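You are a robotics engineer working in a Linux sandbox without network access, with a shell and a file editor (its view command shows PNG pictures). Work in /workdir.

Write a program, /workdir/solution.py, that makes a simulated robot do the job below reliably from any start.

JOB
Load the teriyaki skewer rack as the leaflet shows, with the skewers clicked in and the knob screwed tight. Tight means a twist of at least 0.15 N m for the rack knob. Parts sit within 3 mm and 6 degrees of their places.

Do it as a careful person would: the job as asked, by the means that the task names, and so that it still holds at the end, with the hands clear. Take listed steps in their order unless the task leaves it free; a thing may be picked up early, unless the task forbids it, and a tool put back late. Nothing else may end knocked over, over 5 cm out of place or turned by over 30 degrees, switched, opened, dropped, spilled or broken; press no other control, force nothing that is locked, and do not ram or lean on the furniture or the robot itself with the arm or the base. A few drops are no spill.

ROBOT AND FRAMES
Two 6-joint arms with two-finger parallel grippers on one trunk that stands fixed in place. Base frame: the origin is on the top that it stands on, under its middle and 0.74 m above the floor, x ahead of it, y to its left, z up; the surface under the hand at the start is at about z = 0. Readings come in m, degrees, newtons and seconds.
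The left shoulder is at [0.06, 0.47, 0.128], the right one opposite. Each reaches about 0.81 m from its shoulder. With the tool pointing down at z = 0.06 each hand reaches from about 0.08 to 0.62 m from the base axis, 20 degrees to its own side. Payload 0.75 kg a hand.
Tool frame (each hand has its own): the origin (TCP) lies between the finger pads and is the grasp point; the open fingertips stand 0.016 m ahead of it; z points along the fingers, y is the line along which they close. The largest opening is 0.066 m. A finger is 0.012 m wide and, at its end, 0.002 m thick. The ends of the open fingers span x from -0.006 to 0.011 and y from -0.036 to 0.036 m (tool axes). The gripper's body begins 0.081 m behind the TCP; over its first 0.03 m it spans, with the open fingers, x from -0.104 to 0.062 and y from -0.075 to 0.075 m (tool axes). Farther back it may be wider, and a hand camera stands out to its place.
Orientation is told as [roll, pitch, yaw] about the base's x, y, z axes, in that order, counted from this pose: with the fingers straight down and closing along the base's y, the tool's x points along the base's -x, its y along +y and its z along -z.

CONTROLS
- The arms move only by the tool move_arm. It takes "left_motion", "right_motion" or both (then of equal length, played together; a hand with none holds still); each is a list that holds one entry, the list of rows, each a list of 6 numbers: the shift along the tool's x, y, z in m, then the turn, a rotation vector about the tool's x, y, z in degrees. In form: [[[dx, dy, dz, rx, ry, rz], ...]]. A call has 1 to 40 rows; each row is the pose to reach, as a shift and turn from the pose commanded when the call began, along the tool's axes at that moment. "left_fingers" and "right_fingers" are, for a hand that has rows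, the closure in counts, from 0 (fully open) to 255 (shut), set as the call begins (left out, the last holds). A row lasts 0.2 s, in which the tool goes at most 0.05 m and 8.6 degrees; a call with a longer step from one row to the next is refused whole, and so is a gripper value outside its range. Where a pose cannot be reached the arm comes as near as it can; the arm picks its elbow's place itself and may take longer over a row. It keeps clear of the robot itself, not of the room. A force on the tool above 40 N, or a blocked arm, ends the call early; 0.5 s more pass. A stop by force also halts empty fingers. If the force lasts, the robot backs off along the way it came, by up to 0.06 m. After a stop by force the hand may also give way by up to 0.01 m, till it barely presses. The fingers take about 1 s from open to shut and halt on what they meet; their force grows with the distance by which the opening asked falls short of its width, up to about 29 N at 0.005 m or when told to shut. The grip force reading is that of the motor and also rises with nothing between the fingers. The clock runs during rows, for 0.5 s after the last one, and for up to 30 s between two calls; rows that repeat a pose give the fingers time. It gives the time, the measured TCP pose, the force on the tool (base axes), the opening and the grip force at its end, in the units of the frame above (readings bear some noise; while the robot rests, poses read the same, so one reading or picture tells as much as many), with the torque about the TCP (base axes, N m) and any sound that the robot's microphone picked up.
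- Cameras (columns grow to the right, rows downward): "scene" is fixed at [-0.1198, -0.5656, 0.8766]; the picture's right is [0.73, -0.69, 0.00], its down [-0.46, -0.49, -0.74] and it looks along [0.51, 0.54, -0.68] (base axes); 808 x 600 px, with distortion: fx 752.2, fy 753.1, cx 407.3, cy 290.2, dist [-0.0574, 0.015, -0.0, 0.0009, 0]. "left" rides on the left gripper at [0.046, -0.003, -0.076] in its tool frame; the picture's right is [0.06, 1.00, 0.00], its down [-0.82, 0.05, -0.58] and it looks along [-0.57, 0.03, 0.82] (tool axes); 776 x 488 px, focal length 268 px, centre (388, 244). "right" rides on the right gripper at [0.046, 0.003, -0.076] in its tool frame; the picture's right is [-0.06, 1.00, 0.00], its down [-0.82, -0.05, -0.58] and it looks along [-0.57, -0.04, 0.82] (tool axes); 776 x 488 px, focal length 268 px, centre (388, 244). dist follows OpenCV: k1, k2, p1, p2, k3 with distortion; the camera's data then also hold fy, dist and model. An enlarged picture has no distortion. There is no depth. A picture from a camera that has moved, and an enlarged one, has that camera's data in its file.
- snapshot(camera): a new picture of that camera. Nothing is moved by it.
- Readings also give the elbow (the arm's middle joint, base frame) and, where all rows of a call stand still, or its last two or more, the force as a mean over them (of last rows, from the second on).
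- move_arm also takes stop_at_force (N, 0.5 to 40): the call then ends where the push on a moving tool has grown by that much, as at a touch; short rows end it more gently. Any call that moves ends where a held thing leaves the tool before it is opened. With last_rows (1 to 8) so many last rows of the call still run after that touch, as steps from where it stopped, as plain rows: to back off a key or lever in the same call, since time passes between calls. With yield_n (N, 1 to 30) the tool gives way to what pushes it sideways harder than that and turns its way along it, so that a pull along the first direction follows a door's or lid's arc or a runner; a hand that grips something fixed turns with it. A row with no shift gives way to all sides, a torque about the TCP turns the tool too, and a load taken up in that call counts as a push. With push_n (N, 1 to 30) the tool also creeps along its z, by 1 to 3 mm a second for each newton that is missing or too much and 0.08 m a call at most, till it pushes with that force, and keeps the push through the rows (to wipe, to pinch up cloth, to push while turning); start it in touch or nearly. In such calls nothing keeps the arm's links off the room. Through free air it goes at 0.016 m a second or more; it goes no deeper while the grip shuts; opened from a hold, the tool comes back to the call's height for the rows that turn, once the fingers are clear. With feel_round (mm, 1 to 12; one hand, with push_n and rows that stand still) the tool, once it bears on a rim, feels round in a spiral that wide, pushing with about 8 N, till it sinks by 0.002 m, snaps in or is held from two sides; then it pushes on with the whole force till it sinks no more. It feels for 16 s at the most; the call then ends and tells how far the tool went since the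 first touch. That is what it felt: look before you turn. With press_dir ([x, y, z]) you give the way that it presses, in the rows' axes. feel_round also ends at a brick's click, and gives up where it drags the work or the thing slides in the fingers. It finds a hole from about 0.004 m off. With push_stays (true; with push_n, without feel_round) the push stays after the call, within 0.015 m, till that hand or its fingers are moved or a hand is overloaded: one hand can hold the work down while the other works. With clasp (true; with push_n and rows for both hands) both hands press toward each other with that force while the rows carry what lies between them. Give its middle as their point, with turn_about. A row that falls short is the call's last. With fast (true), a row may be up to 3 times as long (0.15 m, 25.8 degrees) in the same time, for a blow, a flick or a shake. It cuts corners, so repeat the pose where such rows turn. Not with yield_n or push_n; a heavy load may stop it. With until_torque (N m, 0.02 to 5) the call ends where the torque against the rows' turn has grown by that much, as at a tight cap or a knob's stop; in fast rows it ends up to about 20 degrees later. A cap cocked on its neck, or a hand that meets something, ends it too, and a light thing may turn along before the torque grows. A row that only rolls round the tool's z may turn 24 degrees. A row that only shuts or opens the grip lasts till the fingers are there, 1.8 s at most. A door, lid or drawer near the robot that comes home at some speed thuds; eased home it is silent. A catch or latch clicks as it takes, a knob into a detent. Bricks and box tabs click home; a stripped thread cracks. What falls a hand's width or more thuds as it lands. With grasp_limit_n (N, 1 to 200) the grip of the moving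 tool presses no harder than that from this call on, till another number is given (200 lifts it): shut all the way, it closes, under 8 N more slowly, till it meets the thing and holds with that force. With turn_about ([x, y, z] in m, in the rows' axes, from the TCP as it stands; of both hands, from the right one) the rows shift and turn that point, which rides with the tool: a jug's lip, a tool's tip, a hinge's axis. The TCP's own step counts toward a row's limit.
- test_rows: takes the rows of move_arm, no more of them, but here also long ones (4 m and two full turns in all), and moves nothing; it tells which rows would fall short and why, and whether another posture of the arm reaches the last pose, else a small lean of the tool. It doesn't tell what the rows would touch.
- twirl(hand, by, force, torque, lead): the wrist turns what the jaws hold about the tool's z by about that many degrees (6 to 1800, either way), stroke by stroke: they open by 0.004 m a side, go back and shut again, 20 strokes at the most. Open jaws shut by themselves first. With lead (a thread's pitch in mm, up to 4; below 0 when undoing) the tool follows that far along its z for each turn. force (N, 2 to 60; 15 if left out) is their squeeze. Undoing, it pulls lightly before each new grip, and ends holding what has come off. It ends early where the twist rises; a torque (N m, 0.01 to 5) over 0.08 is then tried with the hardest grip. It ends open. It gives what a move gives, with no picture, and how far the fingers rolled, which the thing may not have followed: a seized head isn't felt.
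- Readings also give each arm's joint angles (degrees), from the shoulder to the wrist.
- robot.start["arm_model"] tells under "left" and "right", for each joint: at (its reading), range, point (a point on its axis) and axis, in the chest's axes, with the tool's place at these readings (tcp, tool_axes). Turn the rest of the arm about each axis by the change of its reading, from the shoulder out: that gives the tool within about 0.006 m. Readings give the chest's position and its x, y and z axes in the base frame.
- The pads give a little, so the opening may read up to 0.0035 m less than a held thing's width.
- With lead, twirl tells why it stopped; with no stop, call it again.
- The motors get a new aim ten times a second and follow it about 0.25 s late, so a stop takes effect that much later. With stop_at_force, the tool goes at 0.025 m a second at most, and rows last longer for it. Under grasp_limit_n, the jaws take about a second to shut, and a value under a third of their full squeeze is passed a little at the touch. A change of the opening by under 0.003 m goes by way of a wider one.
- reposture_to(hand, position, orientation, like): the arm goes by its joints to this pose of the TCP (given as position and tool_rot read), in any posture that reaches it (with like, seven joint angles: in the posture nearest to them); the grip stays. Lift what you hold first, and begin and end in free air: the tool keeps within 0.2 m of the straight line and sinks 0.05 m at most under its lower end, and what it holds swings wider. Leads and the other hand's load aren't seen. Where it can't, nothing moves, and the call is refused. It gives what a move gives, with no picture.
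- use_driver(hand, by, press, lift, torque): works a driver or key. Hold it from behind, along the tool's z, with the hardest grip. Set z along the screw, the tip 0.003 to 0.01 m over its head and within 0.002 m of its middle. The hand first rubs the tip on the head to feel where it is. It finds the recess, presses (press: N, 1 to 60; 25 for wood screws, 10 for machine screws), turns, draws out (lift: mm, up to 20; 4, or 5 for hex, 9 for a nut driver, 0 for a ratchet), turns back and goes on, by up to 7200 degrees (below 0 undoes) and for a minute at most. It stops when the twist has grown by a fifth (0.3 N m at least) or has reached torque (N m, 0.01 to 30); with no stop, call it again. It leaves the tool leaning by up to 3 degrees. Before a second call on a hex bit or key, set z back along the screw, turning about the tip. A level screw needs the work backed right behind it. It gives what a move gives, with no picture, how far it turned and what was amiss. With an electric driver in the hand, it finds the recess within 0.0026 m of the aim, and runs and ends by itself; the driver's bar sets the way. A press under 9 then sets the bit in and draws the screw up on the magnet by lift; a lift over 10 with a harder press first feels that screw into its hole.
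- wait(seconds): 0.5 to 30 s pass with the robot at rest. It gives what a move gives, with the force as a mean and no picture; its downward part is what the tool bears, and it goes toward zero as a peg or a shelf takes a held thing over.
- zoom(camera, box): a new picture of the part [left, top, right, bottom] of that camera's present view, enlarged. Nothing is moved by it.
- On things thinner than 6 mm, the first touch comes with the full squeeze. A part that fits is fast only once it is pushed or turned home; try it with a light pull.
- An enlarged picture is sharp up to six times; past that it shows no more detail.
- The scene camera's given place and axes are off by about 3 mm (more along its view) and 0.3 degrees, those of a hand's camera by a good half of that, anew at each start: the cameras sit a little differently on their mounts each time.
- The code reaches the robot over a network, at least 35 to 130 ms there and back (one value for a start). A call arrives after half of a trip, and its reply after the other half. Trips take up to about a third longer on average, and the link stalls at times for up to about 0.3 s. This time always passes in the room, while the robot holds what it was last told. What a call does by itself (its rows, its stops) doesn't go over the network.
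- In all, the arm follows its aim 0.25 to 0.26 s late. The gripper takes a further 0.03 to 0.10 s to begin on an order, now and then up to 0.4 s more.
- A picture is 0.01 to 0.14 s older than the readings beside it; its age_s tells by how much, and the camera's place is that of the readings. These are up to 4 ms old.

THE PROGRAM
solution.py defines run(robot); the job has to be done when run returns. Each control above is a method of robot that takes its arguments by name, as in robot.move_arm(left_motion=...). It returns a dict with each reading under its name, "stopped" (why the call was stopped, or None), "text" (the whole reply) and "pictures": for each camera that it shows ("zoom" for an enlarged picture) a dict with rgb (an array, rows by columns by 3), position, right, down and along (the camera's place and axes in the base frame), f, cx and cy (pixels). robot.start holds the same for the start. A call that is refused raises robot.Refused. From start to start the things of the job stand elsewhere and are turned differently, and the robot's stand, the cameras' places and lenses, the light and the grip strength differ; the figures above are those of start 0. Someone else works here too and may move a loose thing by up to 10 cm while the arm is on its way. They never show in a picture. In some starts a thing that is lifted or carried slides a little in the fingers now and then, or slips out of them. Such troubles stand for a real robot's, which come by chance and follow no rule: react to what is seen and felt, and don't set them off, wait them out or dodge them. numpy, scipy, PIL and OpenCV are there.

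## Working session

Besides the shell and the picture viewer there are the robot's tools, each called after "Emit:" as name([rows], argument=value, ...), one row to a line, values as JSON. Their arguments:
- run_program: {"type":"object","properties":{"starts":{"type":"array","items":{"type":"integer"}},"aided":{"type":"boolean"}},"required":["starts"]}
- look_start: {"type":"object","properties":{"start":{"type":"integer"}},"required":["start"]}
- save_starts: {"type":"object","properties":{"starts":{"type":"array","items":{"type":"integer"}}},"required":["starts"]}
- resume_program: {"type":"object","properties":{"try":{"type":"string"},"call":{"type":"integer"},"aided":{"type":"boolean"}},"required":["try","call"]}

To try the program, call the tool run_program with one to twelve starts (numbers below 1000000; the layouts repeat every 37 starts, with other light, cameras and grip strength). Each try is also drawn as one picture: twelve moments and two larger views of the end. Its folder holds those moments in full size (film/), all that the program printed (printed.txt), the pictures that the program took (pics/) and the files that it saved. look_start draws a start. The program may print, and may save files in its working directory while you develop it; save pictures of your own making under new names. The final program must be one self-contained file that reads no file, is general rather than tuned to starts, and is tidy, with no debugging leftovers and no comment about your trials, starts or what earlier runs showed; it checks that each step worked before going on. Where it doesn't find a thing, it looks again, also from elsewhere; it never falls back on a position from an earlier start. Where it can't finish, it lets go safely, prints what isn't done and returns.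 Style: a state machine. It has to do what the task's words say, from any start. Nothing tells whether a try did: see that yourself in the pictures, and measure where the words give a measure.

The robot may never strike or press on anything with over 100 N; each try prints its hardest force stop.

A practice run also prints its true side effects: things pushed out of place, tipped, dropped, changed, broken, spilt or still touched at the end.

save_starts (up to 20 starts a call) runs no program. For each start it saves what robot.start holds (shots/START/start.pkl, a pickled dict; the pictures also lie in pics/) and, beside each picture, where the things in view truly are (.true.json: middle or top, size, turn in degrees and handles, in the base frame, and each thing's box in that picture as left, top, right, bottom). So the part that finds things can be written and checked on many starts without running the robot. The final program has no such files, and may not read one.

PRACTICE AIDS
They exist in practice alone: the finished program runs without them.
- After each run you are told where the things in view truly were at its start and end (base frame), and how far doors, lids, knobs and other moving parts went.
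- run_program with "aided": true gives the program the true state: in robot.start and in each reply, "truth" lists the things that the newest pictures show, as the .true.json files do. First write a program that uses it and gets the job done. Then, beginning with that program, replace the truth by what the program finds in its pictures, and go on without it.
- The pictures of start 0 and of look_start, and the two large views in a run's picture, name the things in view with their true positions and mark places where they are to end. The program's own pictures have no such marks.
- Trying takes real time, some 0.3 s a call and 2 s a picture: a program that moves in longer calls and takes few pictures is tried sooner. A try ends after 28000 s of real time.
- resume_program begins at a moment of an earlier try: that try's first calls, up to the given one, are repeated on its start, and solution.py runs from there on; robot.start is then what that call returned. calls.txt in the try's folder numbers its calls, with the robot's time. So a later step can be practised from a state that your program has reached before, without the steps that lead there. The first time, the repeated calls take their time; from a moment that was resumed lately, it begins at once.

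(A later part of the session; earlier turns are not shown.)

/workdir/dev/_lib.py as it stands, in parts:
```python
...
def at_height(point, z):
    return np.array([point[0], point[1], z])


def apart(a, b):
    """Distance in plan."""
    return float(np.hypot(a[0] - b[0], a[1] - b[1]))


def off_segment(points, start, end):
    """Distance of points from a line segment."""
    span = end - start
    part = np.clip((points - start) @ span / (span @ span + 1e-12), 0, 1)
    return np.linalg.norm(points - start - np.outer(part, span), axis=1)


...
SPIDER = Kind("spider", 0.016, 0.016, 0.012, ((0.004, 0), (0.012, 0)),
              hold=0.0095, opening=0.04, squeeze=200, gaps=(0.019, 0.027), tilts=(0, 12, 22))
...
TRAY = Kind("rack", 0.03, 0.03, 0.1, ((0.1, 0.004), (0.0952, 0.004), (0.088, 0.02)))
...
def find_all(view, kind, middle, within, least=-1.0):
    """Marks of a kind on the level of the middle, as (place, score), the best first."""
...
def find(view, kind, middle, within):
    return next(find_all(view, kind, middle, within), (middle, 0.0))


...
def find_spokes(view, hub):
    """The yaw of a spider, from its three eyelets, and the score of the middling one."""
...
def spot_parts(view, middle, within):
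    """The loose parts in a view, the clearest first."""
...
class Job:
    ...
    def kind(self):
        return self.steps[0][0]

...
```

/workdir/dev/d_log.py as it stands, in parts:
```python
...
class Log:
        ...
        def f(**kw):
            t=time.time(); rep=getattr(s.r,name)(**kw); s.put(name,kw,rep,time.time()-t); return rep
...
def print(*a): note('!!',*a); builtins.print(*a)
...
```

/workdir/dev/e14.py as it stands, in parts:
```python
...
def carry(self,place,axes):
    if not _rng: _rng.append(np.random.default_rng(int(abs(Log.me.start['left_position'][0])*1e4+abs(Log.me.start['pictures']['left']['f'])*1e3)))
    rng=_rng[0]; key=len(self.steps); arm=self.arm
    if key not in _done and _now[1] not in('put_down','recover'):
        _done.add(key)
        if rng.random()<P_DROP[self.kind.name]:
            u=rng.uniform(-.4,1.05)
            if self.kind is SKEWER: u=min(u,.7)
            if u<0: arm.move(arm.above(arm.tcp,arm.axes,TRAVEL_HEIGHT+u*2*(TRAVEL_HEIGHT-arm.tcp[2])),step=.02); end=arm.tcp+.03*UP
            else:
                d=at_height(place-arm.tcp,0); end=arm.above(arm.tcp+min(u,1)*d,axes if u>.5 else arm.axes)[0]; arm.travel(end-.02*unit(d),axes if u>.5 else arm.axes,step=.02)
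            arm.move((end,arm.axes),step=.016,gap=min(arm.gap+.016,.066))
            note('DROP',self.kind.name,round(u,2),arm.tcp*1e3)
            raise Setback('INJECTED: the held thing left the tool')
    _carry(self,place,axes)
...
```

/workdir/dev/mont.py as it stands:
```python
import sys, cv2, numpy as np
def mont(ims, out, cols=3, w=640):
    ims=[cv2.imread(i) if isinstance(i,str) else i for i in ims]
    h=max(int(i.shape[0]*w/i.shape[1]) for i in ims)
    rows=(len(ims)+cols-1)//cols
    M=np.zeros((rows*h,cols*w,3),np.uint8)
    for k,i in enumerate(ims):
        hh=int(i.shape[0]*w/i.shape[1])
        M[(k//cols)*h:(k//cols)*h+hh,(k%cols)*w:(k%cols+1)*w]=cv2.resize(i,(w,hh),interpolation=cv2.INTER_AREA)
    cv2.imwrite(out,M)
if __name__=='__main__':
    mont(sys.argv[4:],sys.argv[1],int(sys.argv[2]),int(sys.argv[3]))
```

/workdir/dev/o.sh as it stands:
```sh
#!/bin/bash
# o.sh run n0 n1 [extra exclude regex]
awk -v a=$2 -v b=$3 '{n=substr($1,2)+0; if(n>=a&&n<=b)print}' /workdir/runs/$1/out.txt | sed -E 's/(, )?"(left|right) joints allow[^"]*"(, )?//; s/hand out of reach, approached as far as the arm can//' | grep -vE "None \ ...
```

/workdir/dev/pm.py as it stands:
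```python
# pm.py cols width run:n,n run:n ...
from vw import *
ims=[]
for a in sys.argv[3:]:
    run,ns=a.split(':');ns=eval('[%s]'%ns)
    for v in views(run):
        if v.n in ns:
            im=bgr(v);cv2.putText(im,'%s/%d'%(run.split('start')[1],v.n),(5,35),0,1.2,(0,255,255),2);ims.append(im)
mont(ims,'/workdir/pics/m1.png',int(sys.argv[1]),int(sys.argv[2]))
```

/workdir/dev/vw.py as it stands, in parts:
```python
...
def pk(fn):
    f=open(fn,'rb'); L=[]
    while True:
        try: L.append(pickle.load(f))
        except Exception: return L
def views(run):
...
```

```bash
cd /workdir; ls runs | tail -14; for r in runs/032_*; do echo "== $r"; grep -E "!!|DROP" $r/out.txt | sed 's/  */ /g' | cut -c1-90 | awk '{printf "%s | ", $0}' | sed 's/!! //g; s/INJECTED: the held thing left the tool/INJ/g' | cut -c1-100; echo; tail -3 $r/out.txt | cut -c1-160; done; cat dev/d_log.py | head -80
```

```text
031_start47
031_start48
032_start1
032_start121
032_start2
032_start3
032_start41
032_start7
032_start74
032_start79
032_start80
032_start82
032_start83
032_start85
== runs/032_start1
[145] seat_skewer: the skewer has slid in the fingers | [249] approach: the skewer is not where it w

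[1668] -- recover
[1672] !! GIVE UP spider None
[1673] END 1 clock 2503.7 real 3546
== runs/032_start121
[389] approach: the mushroom is not where it was | [664] search: no mushroom is to be seen | [831] s

[2778] -- recover
[2782] !! GIVE UP spider None
[2783] END 1 clock 4892.8 real 5766
== runs/032_start2
[144] DROP skewer -0.04 [412.4 326.46 256.65] | [144] seat_skewer: INJ | [609] DROP mushroom 0.98 [3

[2227] -- recover
[2231] !! GIVE UP spider None
[2232] END 1 clock 3055.0 real 3663
== runs/032_start3
[97] DROP skewer -0.27 [417.09 286.72 246. ] | [97] seat_skewer: INJ | [895] put_down: stopped in ro

[2439] measure knob [349.85 142.07 199.19] [0.54 0.44] 0.03
[2439] hub [ 0.05  0.17 -2.55]
[2440] END 0 clock 3528.6 real 4878
== runs/032_start41
[467] DROP chicken 0.37 [281.12 343.87 235.42] | [467] thread: INJ | [730] DROP mushroom 0.78 [301.8

[3385] -- recover
[3389] !! GIVE UP knob None
[3390] END 0 clock 4407.3 real 5084
== runs/032_start7
[499] DROP mushroom 0.73 [351.8 74.45 234.13] | [499] thread: INJ | [1153] DROP pineapple 0.8 [307.6

[2540] measure knob [367.34 151.83 199.15] [0.45 0.49] 0.09
[2540] hub [-0.61  1.72 -1.05]
[2541] END 0 clock 3588.0 real 4587
== runs/032_start74
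[95] DROP skewer 0.21 [401.2 240.94 234.69] | [95] seat_skewer: INJ | [140] inspect: the fingers hav

[1711] measure knob [356.22 142.94 197.41] [0.38 0.48] 0.09
[1711] hub [-1.61  0.4  -0.12]
[1712] END 0 clock 2826.7 real 4033
== runs/032_start79
[145] DROP skewer 0.7 [344.18 201.22 234.09] | [145] seat_skewer: INJ | [167] approach: the skewer i

[1493] measure knob [373.22 142.91 196.35] [0.51 0.52] 0.11
[1493] hub [-0.18  1.75 -0.01]
[1494] END 0 clock 2176.6 real 3240
== runs/032_start80
[146] DROP skewer -0.37 [411.23 326.05 236.86] | [146] seat_skewer: INJ | [184] pick: the fingers ha

[1250] measure knob [373.65 139.51 197.61] [0.44 0.43] 0.16
[1250] hub [-0.76  1.05 -0.02]
[1251] END 0 clock 2203.0 real 3464
== runs/032_start82
[95] DROP skewer -0.2 [411.46 291.17 247.62] | [95] seat_skewer: INJ | [185] DROP skewer -0.2 [410.1

[2358] ===== 1 knob None setbacks 8 clock 3406.3 real 4003
[2358] !! GIVE UP knob None
[2359] END 0 clock 3412.8 real 4007
== runs/032_start83
[315] thread: stopped in row 8 (left hand): the held thing left the tool; the commanded | [412] pick

[2540] measure knob [369.56 134.97 195.24] [0.46 0.45] 0.01
[2540] hub [-1.5  -0.46 -0.76]
[2541] END 0 clock 3574.7 real 4591
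== runs/032_start85
[274] DROP chicken 0.74 [342.12 177.97 235.71] | [274] thread: INJ | [543] DROP mushroom 0.37 [314.9

[2011] measure knob [360.61 143.93 197.72] [0.45 0.48] 0.12
[2011] hub [-1.39  0.36 -1.35]
[2012] END 0 clock 2726.0 real 3861


import pickle, time, builtins, sys, traceback, io
np.set_printoptions(precision=2,suppress=True,linewidth=200)
_out=open('out.txt','w')
class Log:
    me=None
    def __init__(s,robot):
        s.r=robot; s.start=robot.start; s.Refused=robot.Refused; s.n=0; Log.me=s; s.clock=0
        s.f=open('log.pkl','wb'); s.put('start',{},robot.start,0)
    def put(s,name,kw,rep,dt):
        d={k:v for k,v in rep.items() if k!='pictures'}
        d['pictures']={c:{k:v for k,v in p.items() if k!='rgb'} for c,p in rep.get('pictures',{}).items()}
        pickle.dump((s.n,name,kw,d,dt),s.f); s.f.flush(); s.n+=1; s.clock=rep.get('clock',s.clock); s.truth=rep.get('truth')
        if name not in('zoom','snapshot','test_rows','start'):
            x=[l for l in rep['text'].split('\n') if not l.startswith(('left_','right_','chest','clock','stops so far','left joints allow','right joints allow'))]
            if x or rep['stopped']: note('  >>',name,rep['stopped'],x)
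    def __getattr__(s,name):
        def f(**kw):
            t=time.time(); rep=getattr(s.r,name)(**kw); s.put(name,kw,rep,time.time()-t); return rep
        return f
def note(*a): builtins.print('[%d]'%(Log.me.n-1),*a,file=_out,flush=True)
def print(*a): note('!!',*a); builtins.print(*a)
_vf=open('views.pkl','wb')
def _wrap(fn):
    def g(self,*a,**k):
        v=fn(self,*a,**k); d=dict(v.__dict__); d.pop('rgb'); d['n']=Log.me.n-1; d['side']=self.side; d['errors']=self.errors; d['gap']=self.gap;d['nominal']=self.nominal_mount
        d['by']=sys._getframe(1).f_code.co_name; d['args']=a; d['kind']=_now[0]; d['state']=_now[1]
        T=Log.me.truth
        if T and d['by']=='look_round':
            t=min([t for t in T if 'centre' in t],key=lambda t:np.linalg.norm(t['centre']-a[0]));note('   truth',t['name'],np.array(t['centre'])*1e3,'tilt',t.get('tilt'))
        if T and d['by'] in('look_at_held','thread','take_up','draw_out','put_down'):
            t=min([t for t in T if 'centre' in t],key=lambda t:np.linalg.norm(t['centre']-self.tcp));note('   truth',t['name'],np.array(t['centre'])*1e3,(t['centre']-self.tcp)@attitude(bearing(self.axes[:,1])-90)*1e3,'tilt',t.get('tilt'),'yaw',round(wrap(t['yaw']-bearing(self.axes[:,1]))))
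        pickle.dump(d,_vf); _vf.flush(); return v
    return g
Arm.look=_wrap(Arm.look); Arm.look_closely=_wrap(Arm.look_closely)
_now=['','']
def _state(job):
    r=job.rack
    return dict(arms={a.side:dict(errors=a.errors.tolist(),cast=a.cast.tolist(),bias=a.bias.tolist(),command=a.command.tolist(),told=[m.tolist() for m in a.told_mount]) for a in (job.left,job.right)},
        arm=job.arm.side,left=len(job.steps),**{k:[(s.kind.name,s.mark.tolist(),float(s.yaw),bool(s.fallen)) for s in getattr(job,k)] for k in('sightings','laid_out')},
        rack=dict(centre=r.centre.tolist(),seats=r.seats.tolist(),stud=r.stud.tolist()),yaw=float(r.yaw),easel=np.round(job.easel,4).tolist())
def _restore(job,S):
    K={k.name:k for k in PARTS}
    for a in (job.left,job.right):
        d=S['arms'][a.side]
        for k in ('errors','cast','bias','command'): setattr(a,k,np.array(d[k]))
        a.told_mount=tuple(np.array(m) for m in d['told']); a.nominal_mount=a.nominal_mount[0],a.told_mount[1]; a.read(a.reply)
    job.arm=getattr(job,S['arm'])
    while len(job.steps)>S['left']: job.next_step()
    job.rack.braced=S['left']<2
    for k in('sightings','laid_out'): setattr(job,k,[Sighting(K[n],np.array(m),y,f) for n,m,y,f in S[k]])
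    for k,v in S['rack'].items(): setattr(job.rack,k,np.array(v))
    job.rack.yaw=S['yaw']; job.easel=list(np.array(S['easel']))
RESUME=None; STOP_AT=0; HOOK=None
def run(robot):
    if 'left_position' not in robot.start: robot.start.update(robot.wait(seconds=.5))
    robot=Log(robot)
    for c in ('left','right'):
        if c not in robot.start['pictures']: robot.start['pictures'][c]=robot.snapshot(camera=c)['pictures'][c]
    job=Job(robot); state=job.start; t0=time.time(); sf=open('states.txt','w')
    if RESUME: _restore(job,RESUME); state=job.choose_part
    if HOOK: state=HOOK(job) or state
    while state and job.setbacks<PATIENCE+3:
        _now[:]=job.kind.name if job.steps else '',state.__name__
        if state.__name__=='choose_part':
            note('=====',len(job.steps),_now[0],job.seat,'setbacks',job.setbacks,'clock',robot.clock,'real',round(time.time()-t0))
            builtins.print(robot.n-1,_state(job),file=sf,flush=True)
            if len(job.steps)<=STOP_AT: break
        if state.__name__ in('search','inspect','put_down','recover','sight_rack'): note('--',state.__name__)
        try: state=state()
        except (Setback,robot.Refused) as trouble:
            print(f"{state.__name__}: {trouble}"); job.setbacks+=1; state=job.recover
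        except Exception:
            note('!! EXC',traceback.format_exc().replace('\n',' | ')[-600:]); job.setbacks+=3; state=job.recover
    note('END',len(job.steps),'clock',robot.clock,'real',round(time.time()-t0))
```

```bash
cd /workdir/dev; grep -n "===== 2 spider" ../runs/032_start2/out.txt | head -2; n=$(grep "===== 2 spider" ../runs/032_start2/out.txt | head -1 | sed 's/^\[\([0-9]*\).*/\1/'); H=30 ./o.sh 032_start2 $n $((n+40)); grep -E "easel|seen.*sp" ../runs/032_start2/out.txt | head -8 | cut -c1-200; cat sv.py; cat vw.py
```

```text
815:[2015] ===== 2 spider None setbacks 0 clock 2691.2 real 3245
835:[2043] ===== 2 spider None setbacks 1 clock 2732.6 real 3293
[2015] pile [ 1.44 -1.54 0. ] 0.56
[2015] ===== 2 spider None setbacks 0 clock 2691.2 real 3245
[2017] grasp left [509.24 435.29 16. ] 0 34
[2019] seen 
[2019] !! approach: the spider is not where it was
[2019] -- recover
[2023] -- sight_rack
[2029] rack [359.4 144.67 32.73] -2.27 2.27
[2041] -- search
[2043] seen sp(510,435)
[2043] ===== 2 spider None setbacks 1 clock 2732.6 real 3293
[2045] grasp left [509.56 435.49 16. ] 0 34
[2047] seen 
[2047] !! approach: the spider is not where it was
[2047] -- recover
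[2051] -- sight_rack
[21] easel [ 0.58 -0.56  0.    0.03] [0.7  0.21 0.26 0.03]
[54] easel [ 0.55 -0.08  0.    0.03] [0.7  0.28 0.26 0.03]
[62] seen sp(509,435) sk(410,367)
[2043] seen sp(510,435)
[2071] seen sp(510,435)
[2139] seen sp(509,435)
[2167] seen sp(510,435)
[2195] seen sp(510,435)
# sv.py run n0 n1 [cols] [width] : montage of the views logged between calls n0..n1 (or a python filter)
from vw import *
run=sys.argv[1]
V=views(run);V=[v for v in V if eval(sys.argv[2],dict(v=v,n=v.n,**{k:getattr(v,k,None) for k in('by','kind','state','side')}))]
ims=[]
for v in V:
    im=bgr(v);cv2.putText(im,'%d %s'%(v.n,v.by[:12]),(5,35),0,1.2,(0,255,255),2);ims.append(im)
print(len(ims));mont(ims,'/workdir/pics/m1.png',int(sys.argv[3]) if len(sys.argv)>3 else 5,int(sys.argv[4]) if len(sys.argv)>4 else 320)
import pickle, glob, os, sys
from mont import mont
_src=''.join(open('/workdir/dev/'+f).read() for f in ('p1_arm.py','p2_vision.py','p3_task.py') if os.path.exists('/workdir/dev/'+f))
open('/workdir/dev/_lib.py','w').write(_src+'\ndef note(*a):\n    if VERB: print(*a)\nVERB=[]\n')
from _lib import *
np.set_printoptions(precision=2,suppress=True,linewidth=170)
class LV(View):
    def __init__(s): pass
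    @property
    def rgb(s):
        if '_rgb' not in s.__dict__: s._rgb=np.ascontiguousarray(cv2.imread(s.file)[:,:,::-1])
        return s._rgb
def pk(fn):
    f=open(fn,'rb'); L=[]
    while True:
        try: L.append(pickle.load(f))
        except Exception: return L
def views(run):
    run='/workdir/runs/'+run
    files=sorted(glob.glob(run+'/pics/*.png'),key=lambda s:int(os.path.basename(s).split('_')[0]))
    files=[x for x in files if not os.path.basename(x).startswith('000_')]
    ns=[n for n,name,kw,d,dt in pk(run+'/log.pkl') if name in('zoom','snapshot')]
    if len(files)!=len(ns): print('warning',len(files),len(ns))
    fm=dict(zip(ns,files[max(0,len(files)-len(ns)):]));V=[]
    for d in pk(run+'/views.pkl'):
        v=LV();v.__dict__.update(d);v.file=fm.get(d['n']);V.append(v)
    return V
def fake(v):
    a=Arm.__new__(Arm);a.shoulder=np.array([.06,.47 if v.side=='left' else -.47,.128]);a.nominal_mount=v.nominal;return a
def replace(v,e):
    a=fake(v);v.place(a.true_pose(v.joints,e),a.mount(e))
def plan(v,c,half,z,px):
    g=np.arange(-half,half,px);X,Y=np.meshgrid(c[0]+g,c[1]-g)
    return cv2.remap(v.rgb,v.project(np.dstack([X,Y,0*X+z])).astype(np.float32),None,cv2.INTER_CUBIC)[:,:,::-1].copy()
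def bgr(v): return v.rgb[:,:,::-1].copy()
def dots(im,px,col=(0,255,0),r=1):
    for p in np.reshape(px,(-1,2)):
        if np.abs(p).max()<1e4: cv2.circle(im,tuple(int(x) for x in np.round(p*16)),int(r*16),col,-1 if r<3 else 1,cv2.LINE_AA,4)
import re,json
def tour_views(run):
    V=views(run)[:21];fn=f'/workdir/runs/{run}/err.pkl'
    if not os.path.exists(fn):
        E={}
        for side in('left','right'):
            W=[v for v in V if v.side==side];a=fake(W[0]);a.errors=np.zeros(15);a.read=lambda r:0;a.reply=0
            calibrate(a,W,[v.joints for v in W]);E[side]=a.errors
        pickle.dump(E,open(fn,'wb'))
    E=pickle.load(open(fn,'rb'))
    for v in V: replace(v,E[v.side])
    return V
def truth(run):
    s=int(run.split('start')[1])%37;T={}
    for f in glob.glob(f'/workdir/shots/{s}/pics/*.true.json'):
        d=json.load(open(f))
        for t in (d if isinstance(d,list) else d['things']):
            if 'centre' in t: T[tuple(np.round(t['centre'],3))]=t['name']
    return [(n,np.array(p)) for p,n in T.items()]
TOURS=[os.path.basename(r) for r in sorted(glob.glob('/workdir/runs/005_*')+glob.glob('/workdir/runs/016_*'))]
def casts(V):
    for side in('left','right'):
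        W=[v for v in V if v.side==side]
        if not W: continue
        c=colour_cast([v for v in W if v.focal<270][:9] or W[:9])
        for v in W: v.cast=c
    return V
```

```bash
cd /workdir/dev; cat > t24.py <<'E'
from vw import *
import ast
def state(run,n):
    L=[l for l in open(f'/workdir/runs/{run}/states.txt') if int(l.split(' ',1)[0])<=n]
    return ast.literal_eval(L[-1].split(' ',1)[1])
if __name__=='__main__':
  for run,ns in (('032_start2',(2019,2043)),):
    V={v.n:v for v in views(run)}
    for n in ns:
        v=V[n];S=state(run,n);E=np.array(S['easel'])
        P=spot_parts(v,at_height(v.args[0],.025),v.args[1]+.02)
        print(n,v.eye,[(p.kind.name,p.mark,(off_segment(E[:,:3],v.eye,p.mark)-E[:,3]).min()) for p in P], find(v,SPIDER,np.array([.5095,.435,.016]),.01))
        print(find_spokes(v,find(v,SPIDER,np.array([.5095,.435,.016]),.01)[0]))
E
python t24.py; python sv.py 032_start2 "n in (2019,2043)" 2 700
```

```text
2019 [0.46 0.44 0.33] [] (array([0.51, 0.43, 0.02]), 0.46020200848579407)
(np.float64(90.0598599085663), np.float64(0.08424538373947144))
2043 [0.46 0.44 0.33] [('spider', array([0.51, 0.44, 0.02]), np.float64(0.13365843966619))] (array([0.51, 0.44, 0.02]), 0.5277279615402222)
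(np.float64(90.06172185630052), np.float64(0.6209316849708557))
2
```

View /workdir/pics/m1.png

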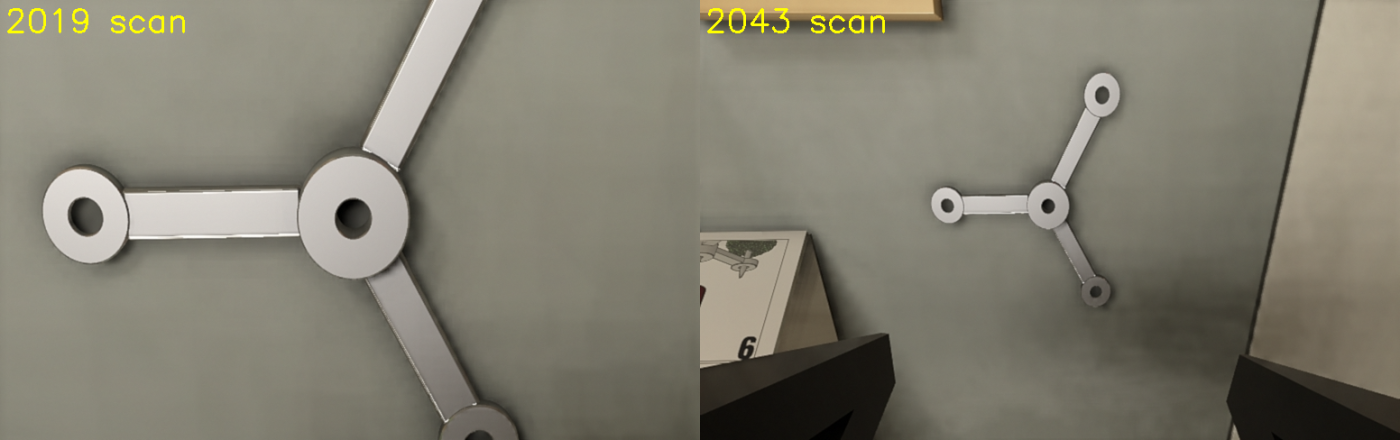

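```bash
cd /workdir/dev; for s in 2 7 83 41 3; do echo == $s; grep -E "!!" ../runs/032_start$s/out.txt | grep -v "spider is not where" | sed 's/!! //; s/INJECTED: the held thing left the tool/INJ/' | cut -c1-70 | tr '\n' '|'; echo; done
```

```text
== 2
[144] seat_skewer: INJ|[609] thread: INJ|[1072] thread: INJ|[1241] thread: INJ|[1369] put_down: stopped in row 5 (right hand): the held thing left th|[1425] thread: INJ|[1530] thread: INJ|[1763] thread: INJ|[2081] sight_rack: the rack is not where it was|[2231] GIVE UP spider None|
== 7
[499] thread: INJ|[1153] thread: INJ|[1457] thread: INJ|[1611] put_down: stopped in row 2 (left hand): the held thing left the|[1710] thread: INJ|[1717] recover: the arm fell short|[1990] seat_spider: INJ|[1998] sight_rack: the rack is not where it was|[2035] search: no rack is to be seen|[2068] search: no rack is to be seen|[2219] approach: the knob cannot be measured|
== 83
[315] thread: stopped in row 8 (left hand): the held thing left the to|[412] pick: stopped in row 10 (left hand): the held thing left the too|[598] approach: the mushroom cannot be measured|[653] thread: INJ|[810] pick: stopped in row 10 (left hand): the held thing left the too|[863] thread: INJ|[1174] thread: INJ|[1323] thread: INJ|[1430] thread: INJ|[1727] thread: INJ|[2076] seat_spider: INJ|[2233] seat_knob: INJ|[2241] sight_rack: the rack is not where it was|[2278] search: no rack is to be seen|[2311] search: no rack is to be seen|
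== 41
[467] thread: INJ|[730] thread: INJ|[1414] thread: INJ|[1720] thread: INJ|[1931] check_pile: the broccoli is not on its skewer|[2076] put_down: stopped in row 2 (left hand): the held thing left the|[2165] GIVE UP broccoli 0|[2217] put_down: stopped in row 2 (left hand): the held thing left the|[2414] thread: INJ|[2570] put_down: stopped in row 2 (left hand): the held thing left the|[2675] check_pile: the broccoli is not on its skewer|[2829] put_down: stopped in row 2 (left hand): the held thing left the|[2933] GIVE UP broccoli 2|[3150] seat_knob: the knob does not find the stud|[3313] seat_knob: stopped in row 3 (left hand): the held thing left th|[3329] sight_rack: the spider cannot be measured|[3343] sight_rack: the spider cannot be measured|[3357] sight_rack: the spider cannot be measured|[3371] sight_rack: the spider cannot be measured|[3385] sight_rack: the spider cannot be measured|[3389] GIVE UP knob None|
== 3
[97] seat_skewer: INJ|[895] put_down: stopped in row 11 (right hand): the held thing left th|[1009] thread: INJ|[1269] thread: INJ|[1535] thread: INJ|[1719] seat_spider: INJ|[1827] seat_knob: INJ|[2109] regrip_knob: the hand has met something|[2165] regrip_knob: the hand has met something|[2212] regrip_knob: the hand has met something|[2331] regrip_knob: the hand has met something|[2403] regrip_knob: the hand has met something|
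```

```bash
cd /workdir/dev; cat > t25.py <<'E'
from t24 import *
import glob
for r in sorted(glob.glob('/workdir/runs/032_*')):
    run=os.path.basename(r);out=[]
    for v in views(run):
        if v.by=='sight' and v.focal<300:
            try:S=state(run,v.n)
            except: continue
            c=np.array(S['rack']['centre']);p,s=find(v,TRAY,c,.15);p2,s2=find(v,TRAY,c,.004)
            if s<.4: out.append('%d/%d:%.2f(%.0f)%.2f'%(v.n,S['left'],s,apart(p,c)*1e3,s2))
    print(run,*out)
E
python t25.py; python pm.py 3 520 032_start2:2081 032_start7:1998 032_start83:2241
```

```text
032_start1
032_start121 2341/2:0.36(0)0.36 2405/2:0.37(0)0.37 2467/2:0.38(0)0.38 2527/2:0.36(0)0.36 2605/2:0.35(0)0.35 2665/2:0.35(0)0.35 2725/2:0.36(0)0.36
032_start2 1250/7:0.38(0)0.38 1378/6:0.32(1)0.32 2025/2:0.38(0)0.38 2053/2:0.31(0)0.31 2081/2:0.28(2)0.28 2089/2:0.26(1)0.26 2149/2:0.39(0)0.39 2177/2:0.36(0)0.36 2205/2:0.35(1)0.35
032_start3 1835/1:0.40(0)0.40 2115/1:0.34(22)0.10 2171/1:0.31(38)0.05 2337/1:0.36(39)0.00 2409/1:0.34(51)0.05
032_start41 1729/5:0.37(0)0.37 1937/5:0.37(0)0.37 2084/5:0.36(0)0.36 2225/4:0.33(1)0.33 2424/4:0.34(0)0.34 2608/3:0.36(0)0.36 2681/3:0.36(0)0.36 2837/3:0.34(0)0.34 3182/1:0.32(0)0.32 3321/1:0.32(3)0.32 3335/1:0.34(3)0.34 3349/1:0.36(3)0.36 3363/1:0.35(3)0.35 3377/1:0.37(3)0.37
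032_start7 1466/5:0.37(0)0.37 1619/5:0.37(0)0.37 1723/4:0.32(1)0.32 1998/2:0.27(2)0.27 2086/2:0.25(3)0.25 2225/1:0.40(0)0.40
032_start74
032_start79
032_start80
032_start82 1566/4:0.39(0)0.39 1915/3:0.39(0)0.39 2164/1:0.39(0)0.39
032_start83 1183/8:0.37(2)0.37 1440/5:0.35(1)0.35 2084/2:0.33(1)0.33 2241/1:0.29(2)0.29 2329/1:0.29(2)0.29
032_start85
```

View /workdir/pics/m1.png

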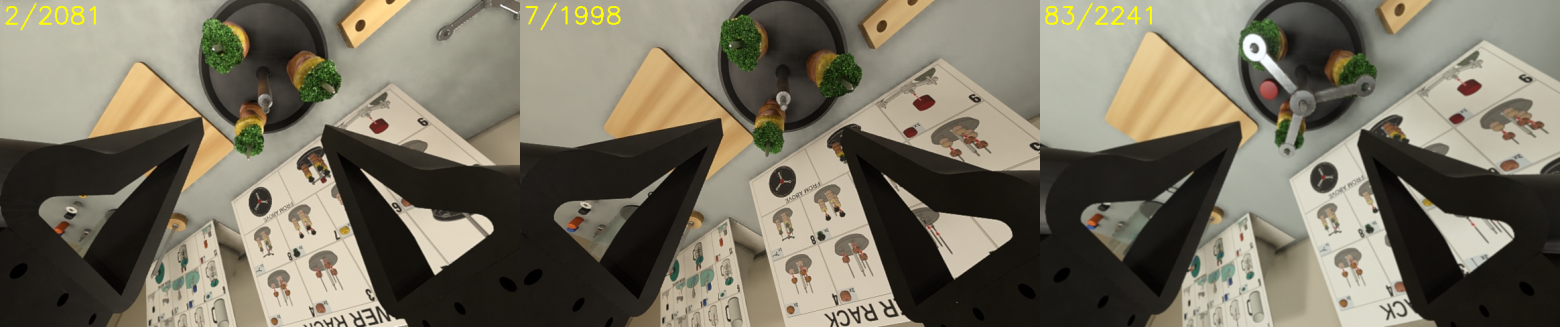

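```bash
cd /workdir/dev; cat > t26.py <<'E'
from t24 import *
from multiprocessing import Pool
def f(run):
    T=[];Fa=[]
    for v in views(run):
        if (v.by=='sight' and v.focal<300) or (v.by=='scan' and v.args[1]>.1):
            try:S=state(run,v.n)
            except: continue
            c=np.array(S['rack']['centre'])
            mid=c if v.by=='sight' else at_height(v.args[0],.03)
            P=list(itertools.islice(find_all(v,TRAY,mid,.15),6))
            fa=[s for p,s in P if apart(p,c)>.06]
            if fa: Fa.append((round(fa[0],2),v.n))
            if v.by=='scan' and apart(mid,c)<.05: T.append((round(P[0][1],2),v.n))
    return run,sorted(Fa)[-3:],sorted(T)[:4]
with Pool(6) as p:
    for r in p.map(f,[os.path.basename(r) for r in sorted(glob.glob('/workdir/runs/032_*'))]): print(*r)
E
python t26.py; nproc; H=75 W=150 ./o.sh 032_start3 1900 2172 "twist.* -?0\.0[0-9] "
```

```text
032_start1 [(0.1, 1520), (0.11, 355), (0.16, 1616)] [(0.52, 335), (0.59, 337), (0.68, 459)]
032_start121 [(0.15, 965), (0.15, 1223), (0.15, 1330)] [(0.31, 2361), (0.31, 2445), (0.31, 2589), (0.34, 2501)]
032_start2 [(0.11, 2167), (0.12, 2223), (0.14, 2137)] [(0.29, 2115), (0.48, 2109), (0.5, 2087)]
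032_start3 [(0.11, 846), (0.13, 2115), (0.14, 1745)] [(0.31, 1845), (0.53, 856)]
032_start41 [(0.11, 2873), (0.12, 2711), (0.12, 3363)] [(0.29, 2711), (0.31, 1967), (0.49, 1965), (0.49, 2707)]
032_start7 [(0.11, 2049), (0.12, 2062), (0.14, 1220)] [(0.32, 2004), (0.33, 2056), (0.39, 1208)]
032_start74 [(0.13, 428), (0.13, 506), (0.14, 238)] [(0.45, 158), (0.48, 331), (0.48, 494), (0.49, 424)]
032_start79 [(0.07, 1059)] [(0.56, 399)]
032_start80 [(0.12, 312), (0.12, 316), (0.15, 337)] [(0.41, 990), (0.51, 218), (0.65, 212), (0.69, 318)]
032_start82 [(0.11, 1785), (0.12, 695), (0.13, 385)] [(0.39, 2174), (0.43, 2176), (0.49, 1781), (0.52, 2056)]
032_start83 [(0.13, 347), (0.13, 2303), (0.15, 842)] [(0.25, 2247), (0.26, 2299), (0.29, 1765)]
032_start85 [(0.09, 1198)] [(0.65, 307)]
2
[1901] grasp left [176.24 74.46 22. ] 0 50
[1903] seen kn(177,75)
[1908] fit [177.32 74. 11.93] tilt 11 147 0.88
[1908] measure knob [176.71 74.57 23.59] [0.47 0.47] 0.07
[1908] measure knob [176.5 74.67 22.91] [0.45 0.48] 0.29
[1913] at grasp [-0.11 0.15 0.33] [ 0.9 -1.2 2.2]
[1916] truth chicken chunk [333. 143. 42.] [-116.96 125.91 -17.38] tilt 0 yaw 67
[1916] held [-1.32 -0. 1.48] [1.27 0.17 0.01] 0.48 0.0294
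[1919] truth broccoli crown [424. 96. 135.] [-33.38 -19.1 100.6 ] tilt 0 yaw 165
[1919] held [-0.05 0.17 1.49] [-0.05 -0.11 -0. ] 0.38 0.0294
[1919] hub past knob [ 0.01 -0.16 148. ] 0.46
[1930] lags 1.0/3 -0.5/2 1.7/6 3.9/13
[1930] probe 0 [ 0.06 -0.17 0.61] [ 1.1 -1.7 12.7]
[1941] lags -0.1/3 0.5/3 2.1/5 4.2/10 0.2/7 2.3/9 4.4/12
[1941] probe 1 [-0.01 3.07 -5.53] [ 2.4 1.5 11.8]
[1942] twist 75 0.0 [ 2.54 0.51 176.63] [ 4.2 -3.5 7. ]
[1983] twist 900 0.0 [ 2.74 -2.22 174.1 ] [ 8.1 -7.8 -2.5]
[1996] twist 1125 0.0 [ 2.84 0.3 174.05] [ 2.4 -2. 0. ]
[2038] twist 2100 0.0 [ 1.44 -2.03 170.9 ] [-3. 2.9 0.2]
[2040] twist 2250 0.16 [ 5.35 -3.41 170.75] [ 3.6 -5.5 -0.4]
[2055] twist 2325 0.1 [-13.85 -8.16 170.56] [-6.6 0.3 2.7]
[2056] twist 2329 0.13 [-12.24 -5.94 170.64] [-17.4 10. -0.8]
[2057] twist 2333 0.11 [-10.33 -5.21 171.24] [-14.4 8.8 0.5]
[2060] >> move_arm stopped in row 5 (left hand): the held thing left the tool; the commanded pose is now the measured one ['stopped in row 5 (left han
[2060] twist 2416 -0.14 [-10.12 -1.86 170.67] [-0.1 0.3 -0.5]
[2093] >> move_arm stopped in row 14 (left hand): the held thing left the tool; the commanded pose is now the measured one ['stopped in row 14 (left h
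[2093] twist 2689.214856241421 -0.12 [ 3.16 5.05 170.31] [ 1.2 -1.1 -0.4]
[2109] !! regrip_knob: the hand has met something
[2109] -- recover
[2113] -- sight_rack
[2119] rack [379.44 140.19 32.17] -4.71 1.15
[2123] measure knob [379.25 140.17 198.29] [0.6 0.58] 0.01
[2123] measure knob [379.54 140.06 199.09] [0.52 0.47] 0.05
[2123] hub [ 0.09 -0.13 -3.08]
[2133] twist 2989.861373519653 0.19 [ 8.16 5.27 169.42] [ 7.8 -6. -0.1]
[2134] twist 2993.861373519653 0.22 [ 7.25 4.14 169.39] [ 0.5 3.3 -0.3]
[2135] twist 2997.861373519653 0.31 [ 7.25 3.33 169.4 ] [ 3.1 -1.1 -0.8]
[2136] twist 3001.861373519653 0.1 [ 6.95 2.22 169.39] [ 3.3 -1.2 0.6]
[2139] twist 3013.861373519653 0.18 [ 6.23 -0.92 169.54] [ 3.3 -1.9 -1.1]
[2140] twist 3017.861373519653 0.22 [ 4.51 -2.87 169.35] [ 3.5 -3.3 0.1]
[2141] twist 3021.861373519653 0.17 [ 5.01 -3.97 169.58] [ 8.3 -8.2 1.7]
[2145] >> move_arm stopped in row 5 (left hand): the held thing left the tool; the commanded pose is now the measured one ['stopped in row 5 (left han
[2145] twist 3108.861373519653 -0.16 [ 6.21 -5.98 170.1 ] [0.8 0.1 1.1]
[2148] twist 3120.861373519653 0.0 [ -0.44 -2.41 187.23] [-2.1 3.3 -3.2]
[2165] !! regrip_knob: the hand has met something
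[2165] -- recover
[2169] -- sight_rack
```

```bash
cd /workdir/dev; ls ../runs/032_start3; for s in 3 7 74 79 80 83 85; do echo == $s; grep -E "twist|!!.*knob|>> move.*(torque|twist)" ../runs/032_start$s/out.txt | sed 's/  */ /g' | awk '/twist [0-9]/{ if($3>1850 && c++<28) printf "%d:%s ", $3,$4; next} /!!/{printf "!! "; next} {printf "STOP "}'; echo; done; cat lg.py
```

```text
calls.txt
film
film.png
log.pkl
out.txt
pics
printed.txt
solution.py
states.txt
views.pkl
== 3
!! 1875:0.01 1950:0.01 2025:0.0 2100:0.0 2175:0.07 2250:0.16 2325:0.1 2329:0.13 2333:0.11 2337:0.06 2341:0.07 2416:-0.14 2420:-0.01 2424:-0.03 2428:-0.03 2432:-0.03 2436:0.02 2440:-0.04 2515:-0.03 2590:-0.04 2614:0.01 2689:-0.12 2693:-0.06 2697:-0.03 2701:-0.04 2705:-0.02 2709:-0.03 2713:-0.03 !! !! !! !! !! 
== 7
!! 1875:0.0 1950:0.02 2025:-0.02 2100:-0.02 2175:0.15 2179:0.19 2183:0.25 2187:0.26 
== 74
1875:0.0 1950:0.01 2025:0.02 2100:0.0 2175:0.18 2179:0.2 2183:0.26 2187:0.3 
== 79
1875:0.01 1950:0.02 2025:-0.02 2100:-0.01 2175:0.27 2179:0.34 
== 80
1875:-0.02 1950:0.04 2025:0.02 2100:-0.01 2175:0.16 2179:0.12 2183:0.15 2187:0.18 2191:0.23 2195:0.35 2199:0.39 
== 83
!! 1875:-0.02 1950:0.0 2025:0.02 2100:0.0 2175:0.13 2179:0.2 2183:0.26 2187:0.33 
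== 85
1875:-0.01 1950:-0.02 STOP 2025:-0.14 2029:-0.04 2033:0.05 2037:-0.01 2041:-0.02 2045:0.01 2049:0.02 2124:-0.02 2199:0.0 2274:0.22 2278:0.32 2282:0.34 
from vw import *
run=sys.argv[1];L=pk(f'/workdir/runs/{run}/log.pkl');side=sys.argv[4] if len(sys.argv)>4 else 'left'
for n,name,kw,d,dt in L[int(sys.argv[2]):int(sys.argv[3])+1]:
    if name in('move_arm','wait'):
        print(n,name[:4],len(kw.get(side+'_motion',[[]])[0]),kw.get(side+'_fingers',''),d['clock'],np.array(d[side+'_position'])*1e3,'F',d[side+'_wrist_force'],'Tz',d[side+'_ft_torque'][2],'gap',d[side+'_finger_gap'],d[side+'_grasp_force'],[l[:60] for l in d['text'].split('\n') if l.startswith(('heard','stopped'))] or '')
```

```bash
cd /workdir/dev; cat > t27.py <<'E'
from vw import *
for s in (3,7,74,79,80,83,85):
    run=f'032_start{s}';L=pk(f'/workdir/runs/{run}/log.pkl')
    n0=[int(l[1:l.index(']')]) for l in open(f'/workdir/runs/{run}/out.txt') if 'hub past' in l][-1]
    out=[];last=None
    for n,name,kw,d,dt in L[n0:]:
        for t in d.get('truth') or []:
            if 'rack' in t['name'] and 'knob' not in t['name']:
                k=(tuple(t['centre']),t['yaw'])
                if k!=last: out.append((n,k));last=k;tt=t
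    print(s,out[:4])
print(tt)
print([t for t in L[-1][3].get('truth')or[]if 'knob' in t['name']], {t['name'] for l in L for t in l[3].get('truth') or []})
E
python t27.py
```

```text
3 [(1919, ((0.391, 0.146, 0.094), -88.0)), (2024, ((0.39, 0.146, 0.094), -88.0)), (2040, ((0.386, 0.146, 0.094), -91.0)), (2055, ((0.388, 0.146, 0.094), -91.0))]
7 [(2309, ((0.361, 0.145, 0.094), -90.0))]
74 [(1577, ((0.361, 0.145, 0.094), -90.0))]
79 [(1347, ((0.371, 0.134, 0.094), -93.0))]
80 [(1123, ((0.368, 0.14, 0.094), -88.0))]
83 [(2412, ((0.376, 0.135, 0.094), -90.0)), (2455, ((0.375, 0.135, 0.094), -90.0))]
85 [(1845, ((0.361, 0.145, 0.094), -90.0)), (1963, ((0.361, 0.144, 0.094), -90.0)), (2001, ((0.36, 0.144, 0.094), -91.0))]
{'name': 'skewer rack', 'centre': [0.36, 0.144, 0.094], 'size': [0.2, 0.2, 0.188], 'yaw': -91.0, 'tilt': 0, 'foot_top_z': [0.0, 0.188]}
[] {'chicken chunk', 'skewer rack', 'pineapple chunk', 'mushroom cap', 'broccoli crown'}
```

```bash
cd /workdir/dev; grep -E "twist|probe" ../runs/032_start3/out.txt | sed 's/  */ /g' | awk '{n=substr($1,2)+0; if(n>1925&&n<2062)print}' | cut -c1-80; python lg.py 032_start3 2034 2056; echo;  grep -E "twist|probe" ../runs/032_start85/out.txt | sed 's/  */ /g' | awk '{n=substr($1,2)+0; if(n>1850)print}' | cut -c1-80 | head -40
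```

```text
[1930] probe 0 [ 0.06 -0.17 0.61] [ 1.1 -1.7 12.7]
[1941] probe 1 [-0.01 3.07 -5.53] [ 2.4 1.5 11.8]
[1942] twist 75 0.0 [ 2.54 0.51 176.63] [ 4.2 -3.5 7. ]
[1943] twist 150 0.02 [ 3.64 -1.5 176.6 ] [ 3.2 -3.2 1.9]
[1954] twist 225 0.0 [ 3.24 0.01 176.29] [ 2.8 -1.8 0.4]
[1955] twist 300 -0.01 [ 2.83 -2.83 175.92] [ 4.4 -4.1 3.7]
[1956] twist 375 -0.02 [ 0.52 -3.26 175.87] [ 2.1 -2.5 0.6]
[1957] twist 450 0.01 [ -0.47 -1.04 175.48] [ 0.7 -3.2 6.9]
[1968] twist 525 0.03 [ 2.24 -0.51 174.88] [10.3 -8.7 3.2]
[1969] twist 600 -0.02 [ 2.34 -2.02 175.1 ] [ 0.8 -0.4 -0.1]
[1970] twist 675 0.04 [ 0.73 -2.24 174.6 ] [ 7.8 -7.7 -0.6]
[1971] twist 750 -0.02 [ 0.23 -0.93 174.15] [ 5.5 -7.5 -1.4]
[1982] twist 825 0.04 [ 3.25 0. 174.43] [ 2.7 -0.9 -0.5]
[1983] twist 900 0.0 [ 2.74 -2.22 174.1 ] [ 8.1 -7.8 -2.5]
[1984] twist 975 -0.01 [ 0.13 -2.96 173.94] [-1.9 0.1 0.3]
[1985] twist 1050 0.01 [ -0.97 -0.65 173.72] [-0.6 -0.2 6.2]
[1996] twist 1125 0.0 [ 2.84 0.3 174.05] [ 2.4 -2. 0. ]
[1997] twist 1200 -0.02 [ 2.54 -1.82 173.65] [-0.8 1.8 0.5]
[1998] twist 1275 -0.02 [ 0.23 -2.35 173.59] [ 8.8 -8.6 1.7]
[1999] twist 1350 -0.02 [ -0.67 -0.54 173.21] [ 6.3 -8.2 1.6]
[2010] twist 1425 0.02 [ 2.45 0.21 172.16] [ 9.3 -6.4 -1.1]
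[2011] twist 1500 -0.04 [ 2.25 -1.81 171.87] [ 1.4 -1.2 -0.7]
[2012] twist 1575 -0.02 [ 0.34 -2.24 171.6 ] [ 3.7 -3.2 4.4]
[2013] twist 1650 -0.01 [ -0.46 -0.43 171.23] [ 3.5 -4.5 7.2]
[2023] twist 1725 0.01 [ 2.55 0.39 172.23] [ 7.1 -5.6 -3.2]
[2024] twist 1800 -0.03 [ 1.84 -2.43 172.2 ] [-0.5 1.1 0.1]
[2025] twist 1875 0.01 [ -0.57 -2.56 171.96] [ 6.3 -7.5 -3.5]
[2026] twist 1950 0.01 [ -1.47 -0.96 171.62] [ 4.9 -7.1 0.7]
[2037] twist 2025 0.0 [ 1.44 -0.02 171.12] [ 7.2 -6. 5.1]
[2038] twist 2100 0.0 [ 1.44 -2.03 170.9 ] [-3. 2.9 0.2]
[2039] twist 2175 0.07 [ -0.06 -1.75 170.72] [ 5.6 -6.6 0.6]
[2040] twist 2250 0.16 [ 5.35 -3.41 170.75] [ 3.6 -5.5 -0.4]
[2055] twist 2325 0.1 [-13.85 -8.16 170.56] [-6.6 0.3 2.7]
[2056] twist 2329 0.13 [-12.24 -5.94 170.64] [-17.4 10. -0.8]
[2057] twist 2333 0.11 [-10.33 -5.21 171.24] [-14.4 8.8 0.5]
[2058] twist 2337 0.06 [ -8.81 -2.56 171.14] [-3.1 -1.1 3.2]
[2059] twist 2341 0.07 [ -5.29 -1.7 170.29] [-10. 4.7 4.1]
[2060] twist 2416 -0.14 [-10.12 -1.86 170.67] [-0.1 0.3 -0.5]
[2061] twist 2420 -0.01 [ -9.21 -3.76 171.13] [-8.8 3.9 -3.7]
2034 move 2  2828.8 [390.1 152.3 200.2] F [4.6, -5.7, 2.5] Tz -0.04 gap 0.0448 0.1 
2035 move 1 255 2830.1 [391.2 153.2 200.2] F [3.7, -2.1, 0.2] Tz 0.02 gap 0.0289 20.2 
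2036 wait 0  2831.2 [391.2 153.2 200.2] F [3.9, -2.2, 0.0] Tz -0.03 gap 0.0289 20.1 
2037 move 14  2834.7 [392.7 152.5 199.6] F [7.2, -6.0, 5.1] Tz 0.1 gap 0.0288 19.8 
2038 move 14  2838.1 [392.7 150.5 199.4] F [-3.0, 2.9, 0.2] Tz 0.1 gap 0.0288 20.5 
2039 move 14  2841.5 [391.2 150.8 199.2] F [5.6, -6.6, 0.6] Tz 0.17 gap 0.0287 19.7 
2040 move 14  2845.3 [396.6 149.1 199.1] F [3.6, -5.5, -0.4] Tz 0.26 gap 0.0262 20.1 
2041 move 1 81 2846.1 [397.8 149.7 198.8] F [4.0, -3.3, 2.6] Tz -0.07 gap 0.0449 0.1 
2042 wait 0  2847.2 [397.5 148.9 198.9] F [2.3, -1.1, 0.0] Tz -0.06 gap 0.0449 0.0 
2043 move 40  2855.8 [389.5 153.  197.8] F [6.6, -5.6, 2.7] Tz -0.05 gap 0.0449 0.1 
2044 move 10  2858.4 [389.6 154.4 197.9] F [3.2, -2.7, 0.1] Tz -0.07 gap 0.0449 0.0 
2045 move 3  2859.6 [391.5 152.4 211.3] F [-4.8, 5.5, -2.7] Tz 0.06 gap 0.0449 0.0 
2046 move 2  2860.6 [391.4 152.6 205.8] F [6.3, -5.5, 2.9] Tz 0.05 gap 0.0449 0.0 
2047 move 2  2861.6 [390.8 152.9 203.4] F [5.4, -4.4, 2.2] Tz -0.05 gap 0.0449 0.0 
2048 move 2  2862.6 [390.4 153.2 197.3] F [3.2, -2.5, 1.6] Tz -0.11 gap 0.0449 0.0 
2049 move 3  2863.7 [391.5 152.1 210.1] F [-4.3, 4.1, -2.8] Tz 0.04 gap 0.0449 0.1 
2050 move 2  2864.7 [391.8 152.1 205.7] F [6.0, -6.9, 1.7] Tz 0.09 gap 0.0449 0.0 
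2051 move 2  2865.7 [391.3 152.6 203. ] F [3.6, -3.3, 1.8] Tz -0.04 gap 0.0449 0.1 
2052 move 2  2866.7 [390.7 153.  199.4] F [3.2, -3.6, 2.7] Tz -0.07 gap 0.0449 0.1 
2053 move 1 255 2868.0 [388.1 151.6 198.9] F [-3.0, 1.7, -0.2] Tz 0.04 gap 0.029 20.0 
2054 wait 0  2869.1 [388.1 151.6 198.9] F [-3.4, 2.5, 0.2] Tz 0.04 gap 0.029 20.5 
2055 move 14  2874.5 [377.5 144.6 199.3] F [-6.6, 0.3, 2.7] Tz 0.2 gap 0.0214 19.4 
2056 move 2  2875.5 [379.1 146.8 199.4] F [-17.4, 10.0, -0.8] Tz 0.23 gap 0.0208 20.2 

[1867] probe 0 [ 0.43 0.29 -0.73] [ 1.7 -1.5 12.1]
[1881] probe 1 [-0.57 0.69 -0.63] [ 2. -2.2 10.2]
[1892] probe 2 [ 0.05 -2.63 -6.82] [ 1.9 -3.7 11.3]
[1893] twist 75 0.0 [ -1.48 1.71 174.92] [-7.9 8.7 -1.8]
[1894] twist 150 -0.0 [ -1.38 1.61 174.62] [-1.4 0.7 7.6]
[1905] twist 225 -0.01 [ -3.98 0.51 176.72] [ 0.7 -3.5 4. ]
[1906] twist 300 0.0 [ -2.98 3.51 176.61] [-11.9 10.5 -0.4]
[1907] twist 375 -0.03 [ -0.08 3.41 176.22] [-2.5 3.2 7.3]
[1908] twist 450 -0.04 [ 0.62 0.81 176.03] [0.3 1.5 3.4]
[1919] twist 525 0.04 [ -2.28 1.01 174.92] [-2.9 2.6 4.8]
[1920] twist 600 -0.02 [ -2.28 2.31 174.82] [-8.6 8.1 -0.4]
[1921] twist 675 0.0 [ -0.78 2.41 174.62] [-7.9 8.1 -0.5]
[1922] twist 750 -0.01 [ -0.18 1.2 174.33] [ 2.5 -2.4 3.1]
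[1933] twist 825 0.01 [ -2.38 0.91 175.02] [-4. 1.1 -5.9]
[1934] twist 900 0.02 [ -2.08 2.21 174.62] [-10.8 9.7 -0.4]
[1935] twist 975 0.02 [ -0.78 2.31 174.72] [ 2.5 -2.3 1.5]
[1936] twist 1050 0.04 [ -0.18 1.01 174.53] [-7.2 7.8 -0.6]
[1947] twist 1125 -0.01 [ -3.27 0.3 172.62] [ 2.4 -2.8 0. ]
[1948] twist 1200 -0.03 [ -2.37 2.6 172.22] [-4.3 3.8 4.5]
[1949] twist 1275 0.0 [ 0.13 3.2 172.12] [ 1.3 -1.3 4.1]
[1950] twist 1350 0.0 [ 0.73 0.8 171.93] [-4.2 6.2 -0.3]
[1962] twist 1425 0.03 [ -3.17 0.1 171.92] [ 1.8 -4.8 1.4]
[1963] twist 1500 -0.03 [ -2.57 2.4 171.82] [-10.6 8.8 0.1]
[1964] twist 1575 -0.04 [ 0.13 2.89 171.33] [ 2.1 -1.8 4.3]
[1965] twist 1650 0.0 [ 1.13 -0.01 171.34] [-0.2 1.4 3.7]
[1976] twist 1725 0.02 [ -0.87 0.8 172.13] [-2.9 3.1 2.1]
[1977] twist 1800 0.02 [ -1.07 0.7 171.93] [ 2.5 -3.3 -0.1]
[1978] twist 1875 -0.01 [ -1.27 0.6 171.83] [-6.9 6.4 -0.2]
[1979] twist 1950 -0.02 [ -1.17 0.8 171.63] [-6.2 4.8 0.5]
[1990] twist 2025 -0.14 [ -1.17 0.19 170.83] [-1.2 1.2 1. ]
[1991] twist 2029 -0.04 [ -1.17 0.19 170.83] [ 0.2 -2.7 2.2]
[1992] twist 2033 0.05 [ -1.27 0.19 170.83] [-4.4 0.8 -4.5]
[1993] twist 2037 -0.01 [ -1.27 0.19 170.83] [-2.3 0.8 -2.5]
[1994] twist 2041 -0.02 [ -1.37 0.19 170.83] [-5.8 5.4 -7.6]
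[1995] twist 2045 0.01 [ -1.37 0.19 170.83] [-1.4 0.5 -0.5]
[1996] twist 2049 0.02 [ -1.37 0.19 170.83] [-7.5 5.7 -6.6]
[1997] twist 2124 -0.02 [ -1.37 0.49 170.73] [-5.1 3.8 -3.4]
[1998] twist 2199 0.0 [ -0.87 0.89 170.63] [-0.7 0.7 -3.6]
[1999] twist 2274 0.22 [ 3.63 1.99 170.64] [ 4.3 -4.8 -6.8]
[2000] twist 2278 0.32 [ 4.03 1.79 170.54] [ 1. 0.4 -8.4]
```

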